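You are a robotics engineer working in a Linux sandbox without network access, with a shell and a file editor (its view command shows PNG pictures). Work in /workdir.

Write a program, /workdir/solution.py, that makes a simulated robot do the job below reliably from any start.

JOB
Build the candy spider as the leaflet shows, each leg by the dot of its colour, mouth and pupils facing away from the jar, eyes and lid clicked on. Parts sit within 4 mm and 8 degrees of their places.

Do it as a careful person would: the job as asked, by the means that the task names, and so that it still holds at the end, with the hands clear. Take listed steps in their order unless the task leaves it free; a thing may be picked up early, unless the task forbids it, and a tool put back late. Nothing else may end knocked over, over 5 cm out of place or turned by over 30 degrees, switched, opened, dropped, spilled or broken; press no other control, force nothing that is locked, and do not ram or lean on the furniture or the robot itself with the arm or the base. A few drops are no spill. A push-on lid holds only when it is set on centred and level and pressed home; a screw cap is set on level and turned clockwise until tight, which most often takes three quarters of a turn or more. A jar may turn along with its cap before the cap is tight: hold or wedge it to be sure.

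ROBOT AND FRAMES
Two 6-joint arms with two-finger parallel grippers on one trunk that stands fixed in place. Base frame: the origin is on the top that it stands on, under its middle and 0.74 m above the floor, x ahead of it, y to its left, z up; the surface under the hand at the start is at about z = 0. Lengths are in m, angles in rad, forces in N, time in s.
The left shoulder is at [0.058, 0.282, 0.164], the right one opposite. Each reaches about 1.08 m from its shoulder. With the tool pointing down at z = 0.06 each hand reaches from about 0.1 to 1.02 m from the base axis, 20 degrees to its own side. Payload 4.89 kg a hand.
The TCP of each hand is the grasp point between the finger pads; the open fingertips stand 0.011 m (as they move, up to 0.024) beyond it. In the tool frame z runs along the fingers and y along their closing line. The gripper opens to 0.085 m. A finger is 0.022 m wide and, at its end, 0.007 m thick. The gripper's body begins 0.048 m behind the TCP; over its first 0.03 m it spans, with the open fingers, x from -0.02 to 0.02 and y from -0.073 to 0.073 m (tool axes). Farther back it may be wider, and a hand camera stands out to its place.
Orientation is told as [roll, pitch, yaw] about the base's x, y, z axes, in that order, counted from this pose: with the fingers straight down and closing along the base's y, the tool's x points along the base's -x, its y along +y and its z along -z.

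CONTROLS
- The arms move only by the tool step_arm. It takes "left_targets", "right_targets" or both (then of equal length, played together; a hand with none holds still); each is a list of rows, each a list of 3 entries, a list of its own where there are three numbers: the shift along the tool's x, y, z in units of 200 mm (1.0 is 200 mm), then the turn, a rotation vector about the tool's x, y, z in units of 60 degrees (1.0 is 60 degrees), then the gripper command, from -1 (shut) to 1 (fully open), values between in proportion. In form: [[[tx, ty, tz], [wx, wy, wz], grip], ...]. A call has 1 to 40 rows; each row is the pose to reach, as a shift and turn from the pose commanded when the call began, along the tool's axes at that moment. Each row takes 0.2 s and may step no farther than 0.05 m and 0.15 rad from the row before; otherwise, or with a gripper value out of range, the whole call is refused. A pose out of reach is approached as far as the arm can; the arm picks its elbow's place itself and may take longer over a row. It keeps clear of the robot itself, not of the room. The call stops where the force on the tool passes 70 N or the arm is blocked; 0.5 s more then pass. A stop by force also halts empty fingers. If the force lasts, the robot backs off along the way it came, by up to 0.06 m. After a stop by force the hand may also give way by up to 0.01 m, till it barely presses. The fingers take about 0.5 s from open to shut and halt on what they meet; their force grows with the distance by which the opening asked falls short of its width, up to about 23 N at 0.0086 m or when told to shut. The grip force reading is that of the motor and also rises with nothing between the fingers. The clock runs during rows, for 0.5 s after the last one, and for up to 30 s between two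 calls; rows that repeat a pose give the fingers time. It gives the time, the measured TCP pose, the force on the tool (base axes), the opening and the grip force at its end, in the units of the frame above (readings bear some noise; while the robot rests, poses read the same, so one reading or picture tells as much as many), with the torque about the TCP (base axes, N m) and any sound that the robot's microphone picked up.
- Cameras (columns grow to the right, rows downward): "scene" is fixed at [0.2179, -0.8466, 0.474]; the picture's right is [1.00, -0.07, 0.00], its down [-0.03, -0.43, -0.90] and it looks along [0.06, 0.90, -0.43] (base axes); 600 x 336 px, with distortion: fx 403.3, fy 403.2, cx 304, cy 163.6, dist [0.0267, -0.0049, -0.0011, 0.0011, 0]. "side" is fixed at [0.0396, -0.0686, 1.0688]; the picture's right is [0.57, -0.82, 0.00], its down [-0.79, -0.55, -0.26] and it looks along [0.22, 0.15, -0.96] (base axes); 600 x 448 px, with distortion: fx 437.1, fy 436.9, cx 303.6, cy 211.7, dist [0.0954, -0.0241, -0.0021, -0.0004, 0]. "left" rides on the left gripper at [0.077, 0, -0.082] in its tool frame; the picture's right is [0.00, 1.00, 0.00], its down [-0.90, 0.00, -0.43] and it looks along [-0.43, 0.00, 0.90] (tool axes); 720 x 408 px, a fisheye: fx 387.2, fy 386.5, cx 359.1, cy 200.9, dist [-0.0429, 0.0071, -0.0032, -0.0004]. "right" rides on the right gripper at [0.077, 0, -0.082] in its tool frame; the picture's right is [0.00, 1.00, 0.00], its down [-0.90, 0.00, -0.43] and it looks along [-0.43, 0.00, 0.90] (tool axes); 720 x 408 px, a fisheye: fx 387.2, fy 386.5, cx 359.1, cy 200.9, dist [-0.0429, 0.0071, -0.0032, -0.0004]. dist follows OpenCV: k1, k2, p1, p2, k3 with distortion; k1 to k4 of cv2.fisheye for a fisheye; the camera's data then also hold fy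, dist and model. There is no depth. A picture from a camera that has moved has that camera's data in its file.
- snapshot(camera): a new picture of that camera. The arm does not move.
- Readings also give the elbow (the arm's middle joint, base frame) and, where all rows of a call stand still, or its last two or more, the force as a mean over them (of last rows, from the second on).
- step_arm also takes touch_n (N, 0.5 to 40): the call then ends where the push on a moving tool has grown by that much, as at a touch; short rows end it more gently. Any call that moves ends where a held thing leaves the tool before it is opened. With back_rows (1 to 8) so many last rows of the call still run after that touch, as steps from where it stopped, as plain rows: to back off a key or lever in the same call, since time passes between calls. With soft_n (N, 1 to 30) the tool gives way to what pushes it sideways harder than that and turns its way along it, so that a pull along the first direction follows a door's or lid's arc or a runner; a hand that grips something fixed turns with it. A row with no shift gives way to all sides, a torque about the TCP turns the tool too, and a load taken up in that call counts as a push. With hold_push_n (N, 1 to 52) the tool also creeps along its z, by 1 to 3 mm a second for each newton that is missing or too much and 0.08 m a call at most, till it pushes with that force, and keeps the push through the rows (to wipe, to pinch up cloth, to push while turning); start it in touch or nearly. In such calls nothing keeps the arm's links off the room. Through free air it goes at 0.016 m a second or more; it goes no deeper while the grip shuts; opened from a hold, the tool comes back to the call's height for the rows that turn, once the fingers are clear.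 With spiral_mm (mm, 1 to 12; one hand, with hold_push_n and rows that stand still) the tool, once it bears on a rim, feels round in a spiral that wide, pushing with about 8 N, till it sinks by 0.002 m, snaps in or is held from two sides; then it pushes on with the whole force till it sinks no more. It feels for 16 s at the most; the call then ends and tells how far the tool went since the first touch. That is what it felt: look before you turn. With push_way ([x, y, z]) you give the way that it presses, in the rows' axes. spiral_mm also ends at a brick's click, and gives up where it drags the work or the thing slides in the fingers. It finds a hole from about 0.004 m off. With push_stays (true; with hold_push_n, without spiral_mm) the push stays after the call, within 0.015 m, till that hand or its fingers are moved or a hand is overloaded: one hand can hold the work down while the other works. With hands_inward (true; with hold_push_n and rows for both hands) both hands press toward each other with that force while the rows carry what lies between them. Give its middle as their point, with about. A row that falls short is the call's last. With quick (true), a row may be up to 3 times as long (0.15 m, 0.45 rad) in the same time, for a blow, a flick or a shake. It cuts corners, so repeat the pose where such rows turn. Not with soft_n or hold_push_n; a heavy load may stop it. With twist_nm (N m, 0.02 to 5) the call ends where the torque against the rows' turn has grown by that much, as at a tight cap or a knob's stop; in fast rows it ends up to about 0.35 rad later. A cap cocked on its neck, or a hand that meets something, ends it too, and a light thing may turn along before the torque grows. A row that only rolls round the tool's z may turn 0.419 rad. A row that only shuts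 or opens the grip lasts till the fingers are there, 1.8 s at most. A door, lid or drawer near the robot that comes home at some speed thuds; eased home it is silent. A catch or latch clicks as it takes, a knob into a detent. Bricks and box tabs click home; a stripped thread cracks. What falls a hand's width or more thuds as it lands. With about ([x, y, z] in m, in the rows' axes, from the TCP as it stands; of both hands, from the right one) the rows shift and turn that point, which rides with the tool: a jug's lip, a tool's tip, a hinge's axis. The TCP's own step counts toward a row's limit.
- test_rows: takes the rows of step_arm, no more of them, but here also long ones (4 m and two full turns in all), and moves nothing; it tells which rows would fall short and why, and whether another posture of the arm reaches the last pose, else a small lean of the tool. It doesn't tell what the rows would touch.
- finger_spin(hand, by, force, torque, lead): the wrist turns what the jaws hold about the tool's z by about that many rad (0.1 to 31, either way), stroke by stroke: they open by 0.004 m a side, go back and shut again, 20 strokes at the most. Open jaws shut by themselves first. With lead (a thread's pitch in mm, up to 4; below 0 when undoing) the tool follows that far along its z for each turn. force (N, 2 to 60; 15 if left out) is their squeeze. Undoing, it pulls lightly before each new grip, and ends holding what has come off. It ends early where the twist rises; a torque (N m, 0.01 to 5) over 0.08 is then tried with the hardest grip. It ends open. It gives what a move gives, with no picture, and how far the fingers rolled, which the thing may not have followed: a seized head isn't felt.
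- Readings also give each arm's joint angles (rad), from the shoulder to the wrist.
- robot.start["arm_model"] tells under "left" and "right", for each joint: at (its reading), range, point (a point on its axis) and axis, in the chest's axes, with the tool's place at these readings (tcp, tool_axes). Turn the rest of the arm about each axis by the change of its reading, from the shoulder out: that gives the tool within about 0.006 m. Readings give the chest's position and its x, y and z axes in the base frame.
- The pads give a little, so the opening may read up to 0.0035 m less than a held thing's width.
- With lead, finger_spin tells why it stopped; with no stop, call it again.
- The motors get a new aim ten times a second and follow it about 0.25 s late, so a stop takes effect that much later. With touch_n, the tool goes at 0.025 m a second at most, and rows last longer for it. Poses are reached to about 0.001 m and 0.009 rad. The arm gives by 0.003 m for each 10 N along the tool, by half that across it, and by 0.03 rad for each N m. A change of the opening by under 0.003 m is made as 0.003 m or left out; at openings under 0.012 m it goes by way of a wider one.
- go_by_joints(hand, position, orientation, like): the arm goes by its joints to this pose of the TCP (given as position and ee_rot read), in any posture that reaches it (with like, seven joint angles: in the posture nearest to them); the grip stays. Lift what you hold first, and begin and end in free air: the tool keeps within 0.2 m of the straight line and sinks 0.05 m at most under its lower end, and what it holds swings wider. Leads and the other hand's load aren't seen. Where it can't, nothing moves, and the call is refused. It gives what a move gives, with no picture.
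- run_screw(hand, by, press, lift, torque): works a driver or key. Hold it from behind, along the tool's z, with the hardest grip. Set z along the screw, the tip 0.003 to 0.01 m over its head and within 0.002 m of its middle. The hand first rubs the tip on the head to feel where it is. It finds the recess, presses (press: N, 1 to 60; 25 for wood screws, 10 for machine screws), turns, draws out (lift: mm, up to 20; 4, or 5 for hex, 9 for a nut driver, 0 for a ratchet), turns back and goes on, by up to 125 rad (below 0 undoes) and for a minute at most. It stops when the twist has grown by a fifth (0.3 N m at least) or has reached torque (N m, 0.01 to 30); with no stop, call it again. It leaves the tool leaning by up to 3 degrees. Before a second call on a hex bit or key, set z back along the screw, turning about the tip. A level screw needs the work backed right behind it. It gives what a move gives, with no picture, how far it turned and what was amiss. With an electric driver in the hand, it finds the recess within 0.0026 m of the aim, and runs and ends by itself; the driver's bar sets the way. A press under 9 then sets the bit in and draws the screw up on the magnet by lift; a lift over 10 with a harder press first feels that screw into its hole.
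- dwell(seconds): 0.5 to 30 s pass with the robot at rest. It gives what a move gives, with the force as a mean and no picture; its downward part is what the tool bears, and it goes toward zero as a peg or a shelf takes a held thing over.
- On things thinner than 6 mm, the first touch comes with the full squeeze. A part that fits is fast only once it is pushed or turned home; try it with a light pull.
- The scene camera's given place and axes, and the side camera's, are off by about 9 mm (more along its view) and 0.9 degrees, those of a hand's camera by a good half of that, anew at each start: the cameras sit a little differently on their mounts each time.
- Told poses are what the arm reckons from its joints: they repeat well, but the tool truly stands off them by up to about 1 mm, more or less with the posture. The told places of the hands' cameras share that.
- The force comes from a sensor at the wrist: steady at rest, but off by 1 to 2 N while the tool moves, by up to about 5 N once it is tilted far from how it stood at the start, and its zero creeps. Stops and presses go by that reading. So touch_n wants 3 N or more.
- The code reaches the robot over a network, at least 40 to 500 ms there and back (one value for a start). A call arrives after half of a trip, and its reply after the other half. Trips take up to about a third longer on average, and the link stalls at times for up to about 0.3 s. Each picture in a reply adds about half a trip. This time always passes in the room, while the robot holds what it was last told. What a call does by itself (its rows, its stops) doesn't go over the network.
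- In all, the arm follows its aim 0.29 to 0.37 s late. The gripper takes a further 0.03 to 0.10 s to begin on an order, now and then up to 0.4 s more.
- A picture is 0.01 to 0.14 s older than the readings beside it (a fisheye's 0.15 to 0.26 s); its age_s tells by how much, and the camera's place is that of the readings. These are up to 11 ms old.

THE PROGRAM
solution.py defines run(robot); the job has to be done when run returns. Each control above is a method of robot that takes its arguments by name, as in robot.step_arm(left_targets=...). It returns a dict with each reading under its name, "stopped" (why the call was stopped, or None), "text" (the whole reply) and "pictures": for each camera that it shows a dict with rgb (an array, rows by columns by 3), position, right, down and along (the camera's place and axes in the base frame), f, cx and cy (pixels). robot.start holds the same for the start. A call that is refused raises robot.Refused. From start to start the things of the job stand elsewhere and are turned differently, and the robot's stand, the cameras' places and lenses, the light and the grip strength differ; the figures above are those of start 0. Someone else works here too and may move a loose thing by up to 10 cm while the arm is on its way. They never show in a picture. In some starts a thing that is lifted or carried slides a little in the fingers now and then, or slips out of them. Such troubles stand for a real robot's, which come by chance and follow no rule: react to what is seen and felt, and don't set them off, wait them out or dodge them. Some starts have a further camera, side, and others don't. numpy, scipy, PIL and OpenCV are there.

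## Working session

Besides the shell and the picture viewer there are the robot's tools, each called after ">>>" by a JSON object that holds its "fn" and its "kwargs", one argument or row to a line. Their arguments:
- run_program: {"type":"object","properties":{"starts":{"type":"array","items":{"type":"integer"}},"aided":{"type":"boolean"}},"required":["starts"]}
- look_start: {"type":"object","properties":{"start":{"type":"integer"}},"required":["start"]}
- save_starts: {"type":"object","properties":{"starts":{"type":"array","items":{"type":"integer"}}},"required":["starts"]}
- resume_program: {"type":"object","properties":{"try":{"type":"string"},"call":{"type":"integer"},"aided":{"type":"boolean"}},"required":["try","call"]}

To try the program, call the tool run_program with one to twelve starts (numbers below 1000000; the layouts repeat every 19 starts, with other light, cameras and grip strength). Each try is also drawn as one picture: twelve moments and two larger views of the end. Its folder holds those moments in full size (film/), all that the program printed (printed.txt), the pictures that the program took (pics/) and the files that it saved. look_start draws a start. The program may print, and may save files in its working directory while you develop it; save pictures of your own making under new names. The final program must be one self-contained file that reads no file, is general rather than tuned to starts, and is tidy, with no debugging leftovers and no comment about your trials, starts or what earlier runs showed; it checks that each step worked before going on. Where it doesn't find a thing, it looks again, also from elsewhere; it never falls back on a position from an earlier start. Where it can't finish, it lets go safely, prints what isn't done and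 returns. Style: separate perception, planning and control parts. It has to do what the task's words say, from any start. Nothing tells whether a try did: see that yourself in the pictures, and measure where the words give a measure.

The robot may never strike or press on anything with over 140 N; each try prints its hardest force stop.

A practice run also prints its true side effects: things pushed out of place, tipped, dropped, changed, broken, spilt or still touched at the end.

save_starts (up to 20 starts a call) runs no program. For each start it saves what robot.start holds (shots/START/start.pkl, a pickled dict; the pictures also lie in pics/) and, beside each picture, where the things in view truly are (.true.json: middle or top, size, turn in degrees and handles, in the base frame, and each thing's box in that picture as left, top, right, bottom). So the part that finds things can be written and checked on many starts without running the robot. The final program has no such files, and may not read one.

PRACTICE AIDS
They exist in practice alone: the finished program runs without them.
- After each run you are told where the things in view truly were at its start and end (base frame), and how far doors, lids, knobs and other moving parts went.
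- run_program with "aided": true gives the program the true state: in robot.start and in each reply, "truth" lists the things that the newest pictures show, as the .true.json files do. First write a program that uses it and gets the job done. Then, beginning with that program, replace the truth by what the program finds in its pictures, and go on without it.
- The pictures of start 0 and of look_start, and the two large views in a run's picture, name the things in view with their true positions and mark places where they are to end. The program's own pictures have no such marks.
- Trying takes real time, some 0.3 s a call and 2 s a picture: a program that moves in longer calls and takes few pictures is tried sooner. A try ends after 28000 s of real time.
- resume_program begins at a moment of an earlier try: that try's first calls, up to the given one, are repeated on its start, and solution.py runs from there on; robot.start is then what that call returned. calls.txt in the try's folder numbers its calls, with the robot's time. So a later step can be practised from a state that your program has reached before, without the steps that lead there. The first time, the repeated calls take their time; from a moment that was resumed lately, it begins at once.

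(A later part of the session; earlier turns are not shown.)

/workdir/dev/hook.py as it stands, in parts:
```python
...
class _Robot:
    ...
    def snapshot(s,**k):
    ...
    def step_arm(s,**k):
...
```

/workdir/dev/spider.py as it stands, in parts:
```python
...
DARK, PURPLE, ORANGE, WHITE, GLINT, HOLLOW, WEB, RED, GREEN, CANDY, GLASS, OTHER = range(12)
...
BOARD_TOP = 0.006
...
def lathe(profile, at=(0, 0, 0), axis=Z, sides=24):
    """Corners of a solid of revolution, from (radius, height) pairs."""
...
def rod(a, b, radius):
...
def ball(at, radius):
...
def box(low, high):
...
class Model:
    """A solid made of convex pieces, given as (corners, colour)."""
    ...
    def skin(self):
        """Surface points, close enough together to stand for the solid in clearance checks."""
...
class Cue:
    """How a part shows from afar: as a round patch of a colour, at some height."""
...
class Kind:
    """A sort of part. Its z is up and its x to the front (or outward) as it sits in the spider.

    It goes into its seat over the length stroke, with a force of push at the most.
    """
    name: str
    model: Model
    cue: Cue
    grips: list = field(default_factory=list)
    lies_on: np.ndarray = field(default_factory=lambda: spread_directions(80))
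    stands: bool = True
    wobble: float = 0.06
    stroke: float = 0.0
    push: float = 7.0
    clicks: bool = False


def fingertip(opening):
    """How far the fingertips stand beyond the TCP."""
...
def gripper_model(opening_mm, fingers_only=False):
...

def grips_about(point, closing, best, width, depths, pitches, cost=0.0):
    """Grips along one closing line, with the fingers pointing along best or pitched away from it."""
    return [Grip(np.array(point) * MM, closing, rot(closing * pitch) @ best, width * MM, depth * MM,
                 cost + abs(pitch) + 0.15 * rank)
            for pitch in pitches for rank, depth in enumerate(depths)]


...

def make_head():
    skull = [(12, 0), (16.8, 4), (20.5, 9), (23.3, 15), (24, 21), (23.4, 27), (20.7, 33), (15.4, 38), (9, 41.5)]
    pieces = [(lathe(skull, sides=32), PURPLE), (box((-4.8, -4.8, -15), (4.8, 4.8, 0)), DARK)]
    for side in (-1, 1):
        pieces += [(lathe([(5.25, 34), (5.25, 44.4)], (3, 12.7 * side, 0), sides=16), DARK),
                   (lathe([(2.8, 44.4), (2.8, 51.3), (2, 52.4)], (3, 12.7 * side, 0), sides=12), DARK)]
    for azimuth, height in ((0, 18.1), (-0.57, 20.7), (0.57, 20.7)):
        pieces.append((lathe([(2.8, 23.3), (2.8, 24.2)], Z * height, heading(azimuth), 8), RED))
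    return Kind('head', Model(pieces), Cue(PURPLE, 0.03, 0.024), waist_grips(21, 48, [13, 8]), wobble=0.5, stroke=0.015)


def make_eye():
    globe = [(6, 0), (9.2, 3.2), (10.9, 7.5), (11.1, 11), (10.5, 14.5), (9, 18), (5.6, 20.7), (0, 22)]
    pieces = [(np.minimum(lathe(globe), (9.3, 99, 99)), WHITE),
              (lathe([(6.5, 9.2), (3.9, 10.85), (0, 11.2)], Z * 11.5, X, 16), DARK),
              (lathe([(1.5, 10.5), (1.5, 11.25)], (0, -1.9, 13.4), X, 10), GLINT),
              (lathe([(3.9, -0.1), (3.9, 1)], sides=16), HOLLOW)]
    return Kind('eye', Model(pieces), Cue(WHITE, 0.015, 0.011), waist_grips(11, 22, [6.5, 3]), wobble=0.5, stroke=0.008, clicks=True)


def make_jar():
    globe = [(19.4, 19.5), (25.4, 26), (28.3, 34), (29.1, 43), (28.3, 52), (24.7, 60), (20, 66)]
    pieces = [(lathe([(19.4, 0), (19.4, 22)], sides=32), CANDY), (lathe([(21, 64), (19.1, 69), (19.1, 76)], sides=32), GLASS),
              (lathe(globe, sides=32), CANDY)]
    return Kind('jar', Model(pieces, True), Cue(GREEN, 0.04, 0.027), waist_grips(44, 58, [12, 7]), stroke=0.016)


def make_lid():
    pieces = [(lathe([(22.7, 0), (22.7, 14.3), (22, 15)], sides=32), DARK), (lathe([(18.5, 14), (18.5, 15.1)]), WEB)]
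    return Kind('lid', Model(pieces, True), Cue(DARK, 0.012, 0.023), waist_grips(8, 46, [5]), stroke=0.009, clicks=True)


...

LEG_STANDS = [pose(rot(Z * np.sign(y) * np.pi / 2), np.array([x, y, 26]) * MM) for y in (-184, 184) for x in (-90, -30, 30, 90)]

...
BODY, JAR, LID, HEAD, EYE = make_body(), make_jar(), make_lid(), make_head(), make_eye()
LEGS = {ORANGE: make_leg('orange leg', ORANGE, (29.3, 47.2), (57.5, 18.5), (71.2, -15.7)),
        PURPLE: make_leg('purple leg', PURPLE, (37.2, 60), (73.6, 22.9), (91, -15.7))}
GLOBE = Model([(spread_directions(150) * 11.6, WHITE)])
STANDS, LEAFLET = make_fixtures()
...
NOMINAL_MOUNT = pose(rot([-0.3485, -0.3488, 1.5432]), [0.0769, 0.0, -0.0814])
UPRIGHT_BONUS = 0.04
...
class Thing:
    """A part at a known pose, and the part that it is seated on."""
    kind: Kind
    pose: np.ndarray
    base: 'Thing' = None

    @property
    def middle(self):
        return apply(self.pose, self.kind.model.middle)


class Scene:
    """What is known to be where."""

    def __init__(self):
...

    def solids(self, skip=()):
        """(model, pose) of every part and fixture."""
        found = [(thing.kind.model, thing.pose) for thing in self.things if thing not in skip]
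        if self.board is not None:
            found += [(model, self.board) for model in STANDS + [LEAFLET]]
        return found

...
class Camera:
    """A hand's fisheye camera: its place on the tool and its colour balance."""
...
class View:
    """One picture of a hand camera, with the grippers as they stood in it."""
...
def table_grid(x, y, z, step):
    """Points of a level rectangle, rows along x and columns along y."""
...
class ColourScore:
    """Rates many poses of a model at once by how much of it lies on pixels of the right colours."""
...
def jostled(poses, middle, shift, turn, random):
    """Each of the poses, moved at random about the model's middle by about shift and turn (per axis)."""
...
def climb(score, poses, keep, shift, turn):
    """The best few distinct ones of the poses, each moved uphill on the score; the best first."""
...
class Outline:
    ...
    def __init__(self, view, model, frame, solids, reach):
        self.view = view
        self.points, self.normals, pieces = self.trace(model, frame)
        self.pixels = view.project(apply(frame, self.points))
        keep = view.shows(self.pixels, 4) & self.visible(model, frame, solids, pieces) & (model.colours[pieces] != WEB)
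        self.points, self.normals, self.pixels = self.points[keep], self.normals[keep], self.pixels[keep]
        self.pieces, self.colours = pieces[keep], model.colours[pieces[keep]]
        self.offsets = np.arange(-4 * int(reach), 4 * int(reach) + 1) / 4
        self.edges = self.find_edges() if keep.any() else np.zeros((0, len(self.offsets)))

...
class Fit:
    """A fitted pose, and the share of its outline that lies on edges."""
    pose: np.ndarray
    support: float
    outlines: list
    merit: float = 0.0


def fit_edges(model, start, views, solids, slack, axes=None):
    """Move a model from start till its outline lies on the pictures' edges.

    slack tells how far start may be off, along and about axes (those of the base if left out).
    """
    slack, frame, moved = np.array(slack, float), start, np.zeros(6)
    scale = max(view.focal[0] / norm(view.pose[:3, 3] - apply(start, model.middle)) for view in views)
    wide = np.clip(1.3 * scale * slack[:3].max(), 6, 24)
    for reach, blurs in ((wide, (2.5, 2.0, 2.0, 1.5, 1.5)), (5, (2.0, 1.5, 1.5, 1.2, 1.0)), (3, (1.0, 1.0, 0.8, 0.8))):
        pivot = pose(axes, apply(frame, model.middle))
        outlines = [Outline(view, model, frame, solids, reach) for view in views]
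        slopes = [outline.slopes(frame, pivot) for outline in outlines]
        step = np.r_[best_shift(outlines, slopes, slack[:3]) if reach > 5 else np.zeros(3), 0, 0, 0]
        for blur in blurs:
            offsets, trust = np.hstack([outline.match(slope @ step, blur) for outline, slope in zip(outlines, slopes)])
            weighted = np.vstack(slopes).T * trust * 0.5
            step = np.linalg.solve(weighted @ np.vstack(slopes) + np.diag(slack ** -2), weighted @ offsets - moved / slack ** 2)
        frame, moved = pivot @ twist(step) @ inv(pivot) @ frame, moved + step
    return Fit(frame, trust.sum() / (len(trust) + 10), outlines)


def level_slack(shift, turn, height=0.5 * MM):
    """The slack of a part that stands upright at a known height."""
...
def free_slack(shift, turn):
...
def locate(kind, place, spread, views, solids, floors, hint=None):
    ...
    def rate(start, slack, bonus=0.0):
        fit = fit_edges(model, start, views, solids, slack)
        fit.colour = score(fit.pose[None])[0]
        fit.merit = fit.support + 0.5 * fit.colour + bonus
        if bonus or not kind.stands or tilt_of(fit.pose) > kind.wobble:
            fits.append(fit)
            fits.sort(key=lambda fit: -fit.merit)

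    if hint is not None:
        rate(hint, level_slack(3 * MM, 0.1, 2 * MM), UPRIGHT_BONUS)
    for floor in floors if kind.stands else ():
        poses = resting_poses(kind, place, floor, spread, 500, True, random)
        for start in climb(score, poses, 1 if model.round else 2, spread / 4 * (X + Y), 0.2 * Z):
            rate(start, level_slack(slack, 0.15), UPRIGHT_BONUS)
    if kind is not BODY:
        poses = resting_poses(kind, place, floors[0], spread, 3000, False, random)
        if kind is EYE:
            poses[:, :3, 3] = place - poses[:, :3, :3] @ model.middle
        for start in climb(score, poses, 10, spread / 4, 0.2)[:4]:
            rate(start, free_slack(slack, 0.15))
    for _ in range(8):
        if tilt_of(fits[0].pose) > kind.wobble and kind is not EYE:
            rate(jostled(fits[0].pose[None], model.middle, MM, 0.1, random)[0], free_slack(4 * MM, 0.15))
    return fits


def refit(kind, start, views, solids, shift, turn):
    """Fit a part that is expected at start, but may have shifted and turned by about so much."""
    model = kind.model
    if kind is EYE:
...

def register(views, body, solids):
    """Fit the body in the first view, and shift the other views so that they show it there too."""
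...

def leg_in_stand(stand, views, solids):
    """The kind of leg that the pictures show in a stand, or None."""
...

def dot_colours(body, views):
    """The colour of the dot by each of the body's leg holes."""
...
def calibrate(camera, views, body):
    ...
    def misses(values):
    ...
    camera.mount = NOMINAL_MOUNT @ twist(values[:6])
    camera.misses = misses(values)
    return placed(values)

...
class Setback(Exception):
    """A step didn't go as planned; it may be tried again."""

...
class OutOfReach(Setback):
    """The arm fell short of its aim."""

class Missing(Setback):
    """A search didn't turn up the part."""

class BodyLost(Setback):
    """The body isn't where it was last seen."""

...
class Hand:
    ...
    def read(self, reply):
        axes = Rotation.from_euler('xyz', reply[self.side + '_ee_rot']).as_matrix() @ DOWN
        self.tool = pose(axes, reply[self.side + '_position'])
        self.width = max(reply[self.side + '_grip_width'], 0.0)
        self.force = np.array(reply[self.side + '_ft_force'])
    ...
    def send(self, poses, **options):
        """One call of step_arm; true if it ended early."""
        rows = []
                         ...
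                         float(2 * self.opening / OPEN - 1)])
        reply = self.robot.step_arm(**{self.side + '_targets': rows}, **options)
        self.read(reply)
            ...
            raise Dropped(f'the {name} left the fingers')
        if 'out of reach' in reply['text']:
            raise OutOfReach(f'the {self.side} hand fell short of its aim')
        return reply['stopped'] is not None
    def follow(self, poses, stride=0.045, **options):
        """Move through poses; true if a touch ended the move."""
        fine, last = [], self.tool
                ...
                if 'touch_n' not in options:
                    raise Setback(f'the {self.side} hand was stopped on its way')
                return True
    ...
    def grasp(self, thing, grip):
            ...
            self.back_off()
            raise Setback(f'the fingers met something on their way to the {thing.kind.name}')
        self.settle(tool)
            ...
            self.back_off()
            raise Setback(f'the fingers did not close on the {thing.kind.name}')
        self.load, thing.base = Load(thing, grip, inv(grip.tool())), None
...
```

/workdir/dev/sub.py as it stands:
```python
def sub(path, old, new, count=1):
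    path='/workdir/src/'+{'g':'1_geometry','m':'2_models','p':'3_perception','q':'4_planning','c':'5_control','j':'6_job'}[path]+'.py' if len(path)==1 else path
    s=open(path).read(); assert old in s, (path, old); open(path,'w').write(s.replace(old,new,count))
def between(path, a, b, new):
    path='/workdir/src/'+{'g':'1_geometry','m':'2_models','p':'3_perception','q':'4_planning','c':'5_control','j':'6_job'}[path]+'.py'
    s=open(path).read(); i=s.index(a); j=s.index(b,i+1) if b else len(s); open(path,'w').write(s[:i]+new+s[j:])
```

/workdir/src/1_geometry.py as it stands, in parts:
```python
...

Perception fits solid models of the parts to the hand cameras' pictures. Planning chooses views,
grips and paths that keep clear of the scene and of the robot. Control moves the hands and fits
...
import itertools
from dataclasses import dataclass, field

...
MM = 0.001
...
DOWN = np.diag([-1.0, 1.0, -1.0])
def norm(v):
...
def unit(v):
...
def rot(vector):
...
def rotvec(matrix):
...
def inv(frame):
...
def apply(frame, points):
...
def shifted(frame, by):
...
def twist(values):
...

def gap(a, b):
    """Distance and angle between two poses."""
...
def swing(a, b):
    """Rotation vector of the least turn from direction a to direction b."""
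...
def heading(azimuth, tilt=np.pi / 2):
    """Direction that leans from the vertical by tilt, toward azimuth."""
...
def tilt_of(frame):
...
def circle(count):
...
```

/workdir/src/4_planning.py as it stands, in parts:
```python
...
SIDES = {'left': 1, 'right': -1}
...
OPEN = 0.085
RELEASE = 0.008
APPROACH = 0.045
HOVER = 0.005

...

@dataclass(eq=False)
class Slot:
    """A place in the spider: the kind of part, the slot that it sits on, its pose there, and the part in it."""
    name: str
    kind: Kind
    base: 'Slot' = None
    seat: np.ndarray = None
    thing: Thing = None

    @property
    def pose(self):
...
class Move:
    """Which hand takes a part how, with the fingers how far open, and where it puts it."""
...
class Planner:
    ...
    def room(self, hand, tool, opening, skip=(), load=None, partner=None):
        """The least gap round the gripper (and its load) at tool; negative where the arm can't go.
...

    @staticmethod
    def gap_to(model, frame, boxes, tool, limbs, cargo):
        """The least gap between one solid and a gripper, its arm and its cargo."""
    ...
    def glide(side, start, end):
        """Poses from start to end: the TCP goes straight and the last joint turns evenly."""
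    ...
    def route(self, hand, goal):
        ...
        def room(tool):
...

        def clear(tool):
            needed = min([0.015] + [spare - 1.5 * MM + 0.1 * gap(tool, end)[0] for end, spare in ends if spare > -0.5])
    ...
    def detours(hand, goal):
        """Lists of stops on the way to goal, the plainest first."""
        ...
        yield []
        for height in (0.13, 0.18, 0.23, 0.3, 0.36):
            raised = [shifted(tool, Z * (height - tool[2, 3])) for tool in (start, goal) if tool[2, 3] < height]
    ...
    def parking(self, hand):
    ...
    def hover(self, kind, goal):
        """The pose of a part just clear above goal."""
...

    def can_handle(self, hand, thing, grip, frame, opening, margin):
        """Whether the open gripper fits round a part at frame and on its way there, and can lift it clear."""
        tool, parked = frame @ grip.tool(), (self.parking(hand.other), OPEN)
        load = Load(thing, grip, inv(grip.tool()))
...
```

View /workdir/v/o.png

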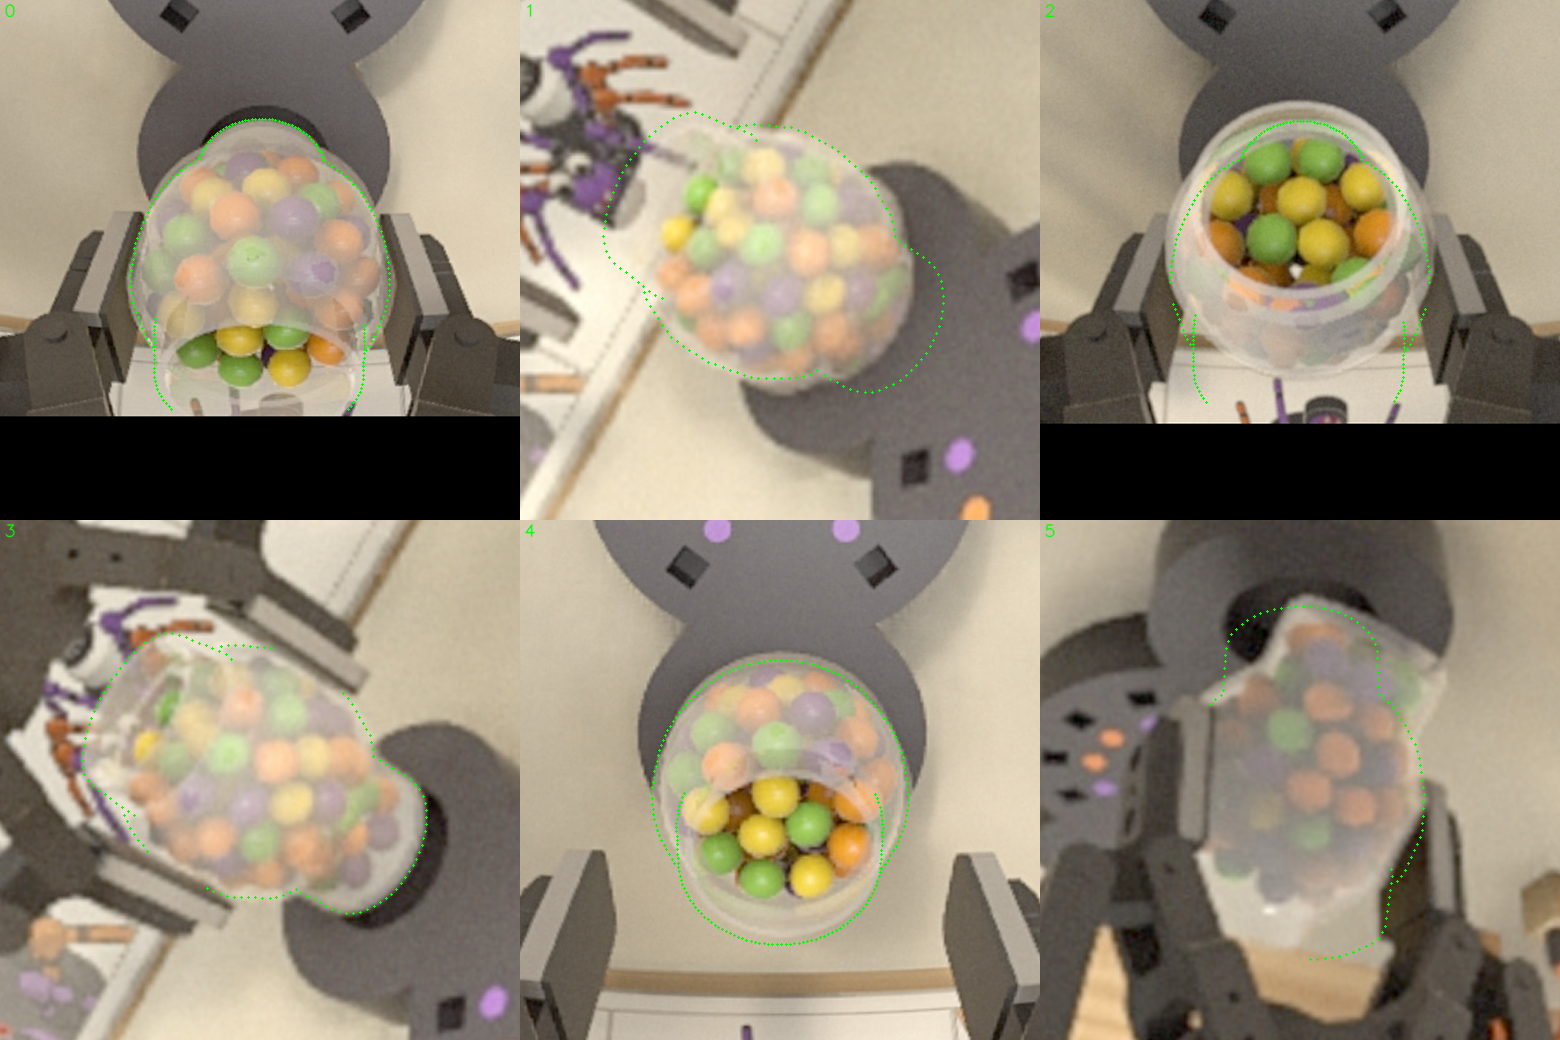

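```bash
cd /workdir && cp -r src /tmp/src_v1 && ./py - <<'EOF'
from sub import *
# ---------------- geometry
sub('g','''def gap(a, b):''','''def untwist(frame):
    return np.r_[frame[:3, 3], rotvec(frame[:3, :3])]


def gap(a, b):''')
# ---------------- models
between('m','@dataclass(eq=False)\nclass Grip','@dataclass\nclass Cue','''@dataclass(eq=False)
class Grip:
    """A way to hold a part: the tool's pose in the part's frame, and how far the part can turn off the pads."""
    tool: np.ndarray
    width: float
    cost: float = 0.0
    play: float = 0.04


''')
between('m','def grips_about','def make_head','''def grips_about(point, closing, best, width, depths, pitches, **qualities):
    """Grips along one closing line, with the fingers pointing along best or pitched away from it.

    depths tell how far the fingertips reach past point.
    """
    grips = []
    for pitch, (rank, depth) in itertools.product(np.radians(pitches), enumerate(depths)):
        pointing = rot(closing * pitch) @ best
        tool = pose(np.column_stack([np.cross(closing, pointing), closing, pointing]),
                    np.array(point) * MM - pointing * (fingertip(width * MM) - depth * MM))
        grips.append(Grip(tool, width * MM, abs(pitch) + 0.15 * rank, **qualities))
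    return grips


def waist_grips(height, width, depths):
    """Grips across the waist of a round part, from every side."""
    return [grip for azimuth in circle(24)
            for grip in grips_about((0, 0, height), heading(azimuth), -Z, width, depths, range(-165, 181, 15))]


def make_leg(name, colour, knee, bend, foot):
    joints = [np.array([u, 0.0, z]) for u, z in ((0, 12.5), knee, bend, foot)]
    pieces = [(box((-3.7, -3.7, -14), (3.7, 3.7, 0)), DARK),
              (lathe([(6.3, 0), (6.3, 12), (4.7, 16.7), (1.8, 18.8)], sides=16), DARK),
              (lathe([(10.1, -5.75), (10.7, -5.1), (10.7, 5.1), (10.1, 5.75)], joints[1], Y), colour),
              (ball(joints[2], 4.8), colour), (ball(joints[3], 4.7), colour)]
    for a, b in zip(joints, joints[1:]):
        pieces += [(rod(a, a + 0.47 * (b - a), 4.8), colour), (rod(a + 0.59 * (b - a), b, 4.8), colour),
                   (rod(a + 0.47 * (b - a), a + 0.59 * (b - a), 5.0), DARK)]
    knee_grips = [grip for side in (Y, -Y)
                  for grip in grips_about(joints[1], side, -Z, 12, [13], [0, -15, 15, -30, 30], play=0.001)]
    side_grips = []
    for a, b, share, width in ((*joints[2:], 0.5, 10), (0 * Z, joints[0], 0.4, 13), (*joints[1:3], 0.75, 10)):
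        across = np.cross(unit(b - a), Y)
        for closing, side in itertools.product((across, -across), (Y, -Y)):
            side_grips += grips_about(a + share * (b - a), closing, side, width, [3.5, 2], [0, -20, 20])
    return Kind(name, Model(pieces), Cue(colour, 0.012, 0.011), 4, knee_grips, side_grips, np.array([Y, -Y]),
                stands=False, stroke=0.014, push=6.0)


''')
sub('m','''    It goes into its seat over the length stroke, with a force of push at the most.
    """
    name: str
    model: Model
    cue: Cue
    grips: list = field(default_factory=list)
''','''    It goes into its seat over the length stroke, with a force of push at the most. One that can't
    stand is lifted by a side grip when it lies, and handed over to the other hand.
    """
    name: str
    model: Model
    cue: Cue
    count: int = 1
    grips: list = field(default_factory=list)
    side_grips: list = field(default_factory=list)
''')
sub('m',"waist_grips(21, 48, [13, 8]), wobble=0.5, stroke=0.015)","1, waist_grips(21, 48, [13, 8]),\n                wobble=0.5, stroke=0.015, push=10.0)")
sub('m',"waist_grips(11, 22, [6.5, 3]), wobble=0.5, stroke=0.008, clicks=True)","2, waist_grips(11, 22, [6.5, 3]),\n                wobble=0.5, stroke=0.008, clicks=True)")
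sub('m',"waist_grips(44, 58, [12, 7])","1, waist_grips(44, 58, [12, 7])")
sub('m',"waist_grips(8, 46, [5])","1, waist_grips(8, 46, [5])")
sub('m',"for y in (-184, 184)","for y in (-185, 185)")
sub('m',"(29.3, 47.2), (57.5, 18.5), (71.2, -15.7)","(28, 46.6), (56, 17.9), (70, -16.3)")
sub('m',"(37.2, 60), (73.6, 22.9), (91, -15.7)","(36, 59.6), (72, 22.3), (90, -16.3)")
sub('m',"GLOBE = Model","PARTS = [JAR, LID, HEAD, EYE, *LEGS.values()]\nGLOBE = Model")
# ---------------- perception
sub('p','''    """A part at a known pose, and the part that it is seated on."""
    kind: Kind
    pose: np.ndarray
    base: 'Thing' = None
''','''    """A part: its pose, the part that it is seated on, and whether the pose is good enough to grasp by."""
    kind: Kind
    pose: np.ndarray
    base: 'Thing' = None
    sure: bool = False
''')
sub('p','''    def solids(self, skip=()):''','''    def lacks(self, kind):
        return kind.count - sum(thing.kind is kind for thing in self.things)

    def solids(self, skip=()):''')
sub('p',"        self.pieces, self.colours = pieces[keep], model.colours[pieces[keep]]\n","        self.colours = model.colours[pieces[keep]]\n")
sub('p',"    outlines: list\n","")
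sub('p',"(len(trust) + 10), outlines)","(len(trust) + 10))")
sub('p','''        fit.colour = score(fit.pose[None])[0]
        fit.merit = fit.support + 0.5 * fit.colour + bonus
''','''        fit.merit = fit.support + 0.5 * score(fit.pose[None])[0] + bonus
''')
sub('p',"free_slack(4 * MM, 0.15))\n    return fits\n","free_slack(4 * MM, 0.15))\n    return fits[0]\n")
sub('p',"rate(hint, level_slack(3 * MM, 0.1, 2 * MM), UPRIGHT_BONUS)","rate(hint, free_slack(3 * MM, 0.02), UPRIGHT_BONUS)")
between('p','def refit','def register','''def refit(kind, start, views, solids, axes=None, play=0.08):
    """Fit a part that is expected at start, but may have slid and turned: about the y of axes, and else within play."""
    model = kind.model
    if kind is EYE:
        return fit_edges(model, start, views, solids, free_slack(4 * MM, 0.005))
    random, axes = np.random.default_rng(0), np.eye(3) if axes is None else axes
    local = pose(axes.T)
    guesses = inv(local) @ jostled(np.tile(local @ start, (400, 1, 1)), model.middle, 5 * MM, (play, 0.15, play), random)
    other = climb(ColourScore(model, views, solids), guesses, 2, 2 * MM, play / 2)[0]
    near, far = (fit_edges(model, guess, views, solids, (3 * MM, 3 * MM, 3 * MM, play / 2, 0.04, play / 2), axes)
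                 for guess in (start, other))
    return far if far.support > near.support + 0.05 else near


''')
between('p','def leg_in_stand','def dot_colours','''def leg_in_stand(stand, views):
    """The kind of leg that best matches what the pictures show in a stand."""
    guesses = jostled(np.tile(stand, (30, 1, 1)), 0 * Z, (MM, MM, 0), 0.03 * Z, np.random.default_rng(0))
    return max(LEGS.values(), key=lambda kind: ColourScore(kind.model, views, [])(guesses).max())


''')
sub('p',"    camera.misses = misses(values)\n","")
# ---------------- planning
sub('q',"HOVER = 0.005","HOVER = 0.004")
s=open('/workdir/src/4_planning.py').read().replace('grip.tool()','grip.tool'); open('/workdir/src/4_planning.py','w').write(s)
between('q','        def clear(tool):','    @staticmethod\n    def detours','''        cruise = 0.045 + (hand.tool[2, 3] - hand.load.thing.lowest if hand.load else 0.075)

        def clear(tool):
            needed = min([0.015] + [spare - 1.5 * MM + 0.1 * gap(tool, end)[0] for end, spare in ends if spare > -0.5])
            height = min([cruise] + [end[2, 3] - 2 * MM + 0.5 * norm((tool - end)[:2, 3]) for end, _ in ends])
            return tool[2, 3] >= height and (room(tool) >= needed or (ends[0][1] < -0.5 and gap(tool, hand.tool)[0] < 0.03))

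        for stops in self.detours(hand, goal):
            if all(map(clear, stops)):
                stops = [hand.tool] + stops + [goal]
                legs = [self.glide(hand.side, a, b) for a, b in zip(stops, stops[1:])]
                poses = sum(legs, [])
                if all(map(clear, poses[::4])) and all(map(clear, poses)):
                    return sum((leg + leg[-1:] for leg in legs), [])[:-1]
        return None

''')
sub('q',"for height in (0.13, 0.18, 0.23, 0.3, 0.36):","for height in (0.1, 0.13, 0.16, 0.19, 0.23, 0.3, 0.36):")
sub('p','''        return apply(self.pose, self.kind.model.middle)
''','''        return apply(self.pose, self.kind.model.middle)

    @property
    def lowest(self):
        return apply(self.pose, self.kind.model.outline)[:, 2].min()
''')
between('q','    def can_handle',None,'''    def can_handle(self, hand, thing, grip, frame, opening, margin, partner=None):
        """Whether the open gripper fits round a part at frame and on its way there, and can lift it clear."""
        tool, parked = frame @ grip.tool, (self.parking(hand.other), OPEN)
        load = Load(thing, grip, inv(grip.tool))
        return (all(self.room(hand, shifted(tool, -back * tool[:3, 2]), opening, [thing], None, partner or parked) > margin
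                    for back in (0, APPROACH, APPROACH / 2))
                and self.room(hand, self.hover(thing.kind, frame) @ grip.tool, grip.width, [thing], load, parked) > 0)

    def opening_for(self, hand, thing, grip, frame, margin, partner=None):
        """The widest opening with which the hand can take a part at frame, or None."""
        openings = (min(grip.width + spare, OPEN) for spare in (0.024, 0.016, 0.01))
        return next((opening for opening in openings
                     if self.can_handle(hand, thing, grip, frame, opening, margin, partner)), None)

    def pick_cost(self, hand, thing, grip):
        """How awkward it is to take a part so, counting the times that it has failed."""
        lean = np.arccos(np.clip(-thing.pose[2, :3] @ grip.tool[:3, 2], -1, 1))
        if lean > 1.21:
            return np.inf
        return grip.cost + lean ** 2 - 0.5 * SIDES[hand.side] * thing.middle[1] + self.failed.count((hand, grip))

    def choose(self, thing, goals, steepest, focus, holder=None):
        """The best Move of a part to one of the goals, with the tool at most steepest from upright there; or None.

        The camera is to be on the side of focus. A holder keeps the part as it has it.
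        """
        if holder:
            hands, grips, own = [holder], [Grip(inv(holder.load.hold), holder.width)], np.zeros((1, 1))
        else:
            hands, grips = self.hands, thing.kind.grips
            own = np.array([[self.pick_cost(hand, thing, grip) for grip in grips] for hand in hands])
        ends = np.array(goals) @ np.array([grip.tool for grip in grips])[:, None]
        leans = np.arccos(np.clip(-ends[..., 2, 2], -1, 1))
        costs = leans ** 2 + 2 * norm((ends @ NOMINAL_MOUNT[:, 3])[..., :2] - focus[:2])
        costs = own[..., None] + np.where(leans < steepest, costs, np.inf)
        order = np.argsort(costs, axis=None)[:np.isfinite(costs).sum()]

        @functools.lru_cache(None)
        def opening_for(hand, grip, margin):
            return grip.width if holder else self.opening_for(hand, thing, grip, thing.pose, margin)

        for margin in MARGINS:
            for h, g, index in zip(*np.unravel_index(order, costs.shape)):
                hand, grip, opening = hands[h], grips[g], opening_for(hands[h], grips[g], margin)
                if opening and self.can_handle(hand, thing, grip, goals[index], grip.width + RELEASE, margin):
                    return Move(hand, grip, opening, goals[index])
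        return None

    def to_seat(self, thing, slot, holder=None):
        """A Move of a part into its slot, or None."""
        goals = [slot.pose @ pose(rot(Z * turn)) for turn in circle(12 if thing.kind.model.round else 1)]
        return self.choose(thing, goals, 0.3 if thing.kind.clicks else 0.6, slot.base.thing.pose[:3, 3], holder)

    def to_rest(self, thing, holder=None):
        """A Move that leaves a part upright on the board, or at least less upside down; or None."""
        kind, place = thing.kind, thing.middle
        others = np.vstack([apply(frame, model.skin[::5]) for model, frame in self.scene.solids([thing])])
        spots = apply(self.scene.board, table_grid((-0.09, 0.14), (-0.38, 0.39), BOARD_TOP, 0.02).reshape(-1, 3))
        free = cKDTree(others[:, :2]).query(spots[:, :2])[0]
        worth = np.minimum(free, 0.1) - 0.1 * norm(spots - place) - (free < kind.model.radius + 0.015)
        chosen = []
        for spot in spots[np.argsort(-worth)]:
            if len(chosen) < 4 and all(norm(spot - other) > 0.07 for other in chosen):
                chosen.append(spot)
        postures = [[-Z]]
        if tilt_of(thing.pose) > 1.9:
            postures.append([heading(azimuth, 1.65) for azimuth in circle(24)])
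        if holder:
            postures.append([holder.load.hold[2, :3]])
        for downs in postures:
            axes = [rot(Z * turn) @ rot(swing(down, -Z)) for down in downs for turn in circle(12)]
            goals = [pose(a, spot - (X + Y) * (a @ kind.model.middle) - Z * (kind.model.outline @ a[2]).min())
                     for a in axes for spot in chosen]
            move = self.choose(thing, goals, 1.2, place, holder)
            if move:
                return move
        return None

    def handover(self, thing, slot):
        """Two Moves: one hand holds a lying part out aslant, and the other takes it to its slot; or None."""
        lifts = sorted(itertools.product(self.hands, thing.kind.side_grips), key=lambda way: self.pick_cost(way[0], thing, way[1]))
        for margin, (giver, lift) in itertools.product(MARGINS, lifts):
            opening = self.pick_cost(giver, thing, lift) < np.inf and self.opening_for(giver, thing, lift, thing.pose, margin)
            taking = self.taking(giver, thing, lift, slot) if opening else None
            if taking:
                return Move(giver, lift, opening, taking[0]), taking[1]
        return None

    def taking(self, giver, thing, lift, slot):
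        """A pose in which the giver can hold a part out, and the other hand's Move from there; or None."""
        taker, sign, focus = giver.other, SIDES[giver.side], slot.base.thing.pose[:3, 3]
        up, side = unit(Z - sign * Y), -np.sign(lift.tool[1, 2]) * unit(Z + sign * Y)
        grips = sorted(thing.kind.grips, key=lambda grip: grip.cost + 5 * norm(
            (slot.pose @ grip.tool @ NOMINAL_MOUNT)[:2, 3] - focus[:2]))
        grips = (grip for grip in grips if self.can_handle(taker, thing, grip, slot.pose, grip.width + RELEASE, MARGINS[-1]))
        for grip, height, y, turn in itertools.product(itertools.islice(grips, 2), (0.1, 0.15, 0.2), (0.1, -0.1, 0), (0, 0.5, -0.5)):
            axes = rot(Z * turn) @ np.column_stack([np.cross(side, up), side, up])
            frame = pose(axes, np.array([focus[0] + 0.03, focus[1] + y, height]) - axes @ thing.kind.model.middle)
            if self.can_handle(giver, thing, lift, frame, lift.width + RELEASE, 0.012):
                opening = self.opening_for(taker, thing, grip, frame, 4 * MM, (frame @ lift.tool, lift.width + RELEASE))
                if opening:
                    return frame, Move(taker, grip, opening, slot.pose)
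        return None
''')
sub('q',"HOVER = 0.004\n","HOVER = 0.004\nMARGINS = 2.5 * MM, 0.5 * MM\n")
EOF
cat > src/5_control.py <<'EOF'
# ----------------------------------------------------------------------------------------------
# Control
# ----------------------------------------------------------------------------------------------


class Setback(Exception):
    """A step didn't go as planned; it may be tried again."""


class Mishap(Setback):
    """Something fell or was bumped, so that the scene may have changed."""


class OutOfReach(Setback):
    """The arm fell short of its aim."""


class Missing(Setback):
    """A search didn't turn up the part."""


class BodyLost(Setback):
    """The body isn't where it was last seen."""


@dataclass(eq=False)
class Load:
    """A held part, its grip, and its pose in the tool frame as last measured."""
    thing: Thing
    grip: Grip
    hold: np.ndarray


class Hand:
    """One arm with its gripper and camera. tool is the pose as read, aim the pose as commanded."""

    def __init__(self, robot, side):
        self.robot, self.side = robot, side
        self.camera, self.other, self.load, self.dropped = Camera(), None, None, None
        self.clicks = 0
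        self.read(robot.start)
        self.aim, self.opening = self.tool, min(self.width, OPEN)

    def read(self, reply):
        axes = Rotation.from_euler('xyz', reply[self.side + '_ee_rot']).as_matrix() @ DOWN
        self.tool = pose(axes, reply[self.side + '_position'])
        self.width = max(reply[self.side + '_grip_width'], 0.0)
        if self.load:
            self.load.thing.pose = self.tool @ self.load.hold
            if self.width < self.load.grip.width / 2:
                self.dropped, self.load = self.load.thing, None

    def reckon(self, goal, stopped):
        """Keep track of the commanded pose, which each reading tells only to about 0.5 mm."""
        if stopped:
            along = unit((goal - self.aim)[:3, 3])
            goal = shifted(goal, along * (along @ (self.tool - goal)[:3, 3]))
        miss = untwist(inv(goal) @ self.tool)
        if norm(miss[:3]) < 2 * MM and norm(miss[3:]) < 0.014:
            miss *= np.repeat([0.25, 0.2 * (gap(self.aim, goal)[1] > 0.05)], 3)
        self.aim = goal @ twist(miss)

    def send(self, poses, **options):
        """One call of step_arm; true if it ended early."""
        steps = [untwist(inv(self.aim) @ tool) for tool in poses]
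        grip = float(2 * self.opening / OPEN - 1)
        rows = [[(step[:3] / 0.2).tolist(), (step[3:] / (np.pi / 3)).tolist(), grip] for step in steps]
        loads = [hand for hand in (self, self.other) if hand.load]
        reply = self.robot.step_arm(**{self.side + '_targets': rows}, **options)
        self.read(reply)
        self.other.read(reply)
        self.reckon(poses[-1], reply['stopped'] is not None)
        self.clicks += any('snap' in line or 'click' in line for line in reply['text'].splitlines() if 'heard' in line)
        for hand in loads:
            if not hand.load:
                raise Mishap(f'the {hand.dropped.kind.name} left the fingers')
        if 'out of reach' in reply['text']:
            raise OutOfReach(f'the {self.side} hand fell short of its aim')
        return reply['stopped'] is not None

    def follow(self, poses, stride=0.045, **options):
        """Move through poses; true if a touch ended the move."""
        poses = list(poses)
        while poses:
            rows, last = [], self.aim
            while poses and len(rows) < 39 and gap(self.aim, last)[1] < 2.7:
                step = untwist(inv(last) @ poses[0])
                count = int(max(norm(step[:3]) / stride, norm(step[3:]) / 0.135)) + 1
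                last = poses.pop(0) if count == 1 else last @ twist(step / count)
                rows.append(last)
            if self.send(rows + rows[-1:], **options):
                if 'touch_n' not in options:
                    raise Mishap(f'the {self.side} hand was stopped on its way')
                return True
        return False

    def shift(self, by, stride=0.008, **options):
        return self.follow([shifted(self.aim, by)], stride, **options)

    def set_opening(self, opening):
        if abs(opening - self.opening) > MM:
            self.opening = opening
            self.send([self.aim] * 2)

    def back_off(self):
        self.shift(-APPROACH * self.aim[:3, 2], 0.012)

    def grasp(self, thing, grip):
        """From the approach pose, close the fingers on a part."""
        tool, opening = thing.pose @ grip.tool, self.opening
        if self.follow([shifted(tool, -0.8 * APPROACH * tool[:3, 2]), tool], 0.005, touch_n=5):
            self.back_off()
            raise Setback(f'the fingers met something on their way to the {thing.kind.name}')
        self.set_opening(0.0)
        if abs(self.width - grip.width) > 4 * MM:
            self.set_opening(opening)
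            self.back_off()
            raise Setback(f'the fingers did not close on the {thing.kind.name}')
        hold = inv(self.tool) @ thing.pose
        hold = shifted(hold, Y * (inv(grip.tool) - hold)[1, 3])
        self.load, thing.base = Load(thing, replace(grip, tool=inv(hold)), hold), None

    def line_up(self, frame):
        """Bring the held part to a nearby pose, with most care for the end that leads into the seat."""
        thing, tool = self.load.thing, frame @ inv(self.load.hold)
        if gap(self.tool, tool)[1] > 0.012:
            self.follow([tool], 0.008)
        tip = thing.kind.model.outline[:, 2].min() * Z
        place = self.tool[:3, 3] + apply(frame, tip) - apply(thing.pose, tip)
        self.follow([pose(self.aim[:3, :3], place)], 0.008)

    def lower(self, height, push):
        """Lower the held part's origin to a height, or till it takes a force of push."""
        self.shift(Z * (height - self.load.thing.pose[2, 3]), 2 * MM, touch_n=push)

    def release(self):
        self.load = None
        self.set_opening(min(self.width + RELEASE, OPEN))
        self.back_off()

    def press(self, top, force):
        """Press down with the shut fingers on what lies beneath them at the height top; true if it clicks."""
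        clicks, start = self.clicks, self.aim
        self.shift(Z * (top + fingertip(0.0) + 3 * MM - start[2, 3]), 0.005, touch_n=5)
        self.shift(-0.018 * Z, 1.5 * MM, touch_n=force)
        self.follow([start], 0.008)
        return self.clicks > clicks

    def look(self):
        picture = self.robot.snapshot(camera=self.side)['pictures'][self.side]
        grippers = [(gripper_model(round(hand.width / MM), hand is self), hand.tool) for hand in (self, self.other)]
        return View(picture, self.camera, self.tool, grippers)


EOF
sed -i 's/from dataclasses import dataclass, field/from dataclasses import dataclass, field, replace/' src/1_geometry.py
```

```text
(no output)
```

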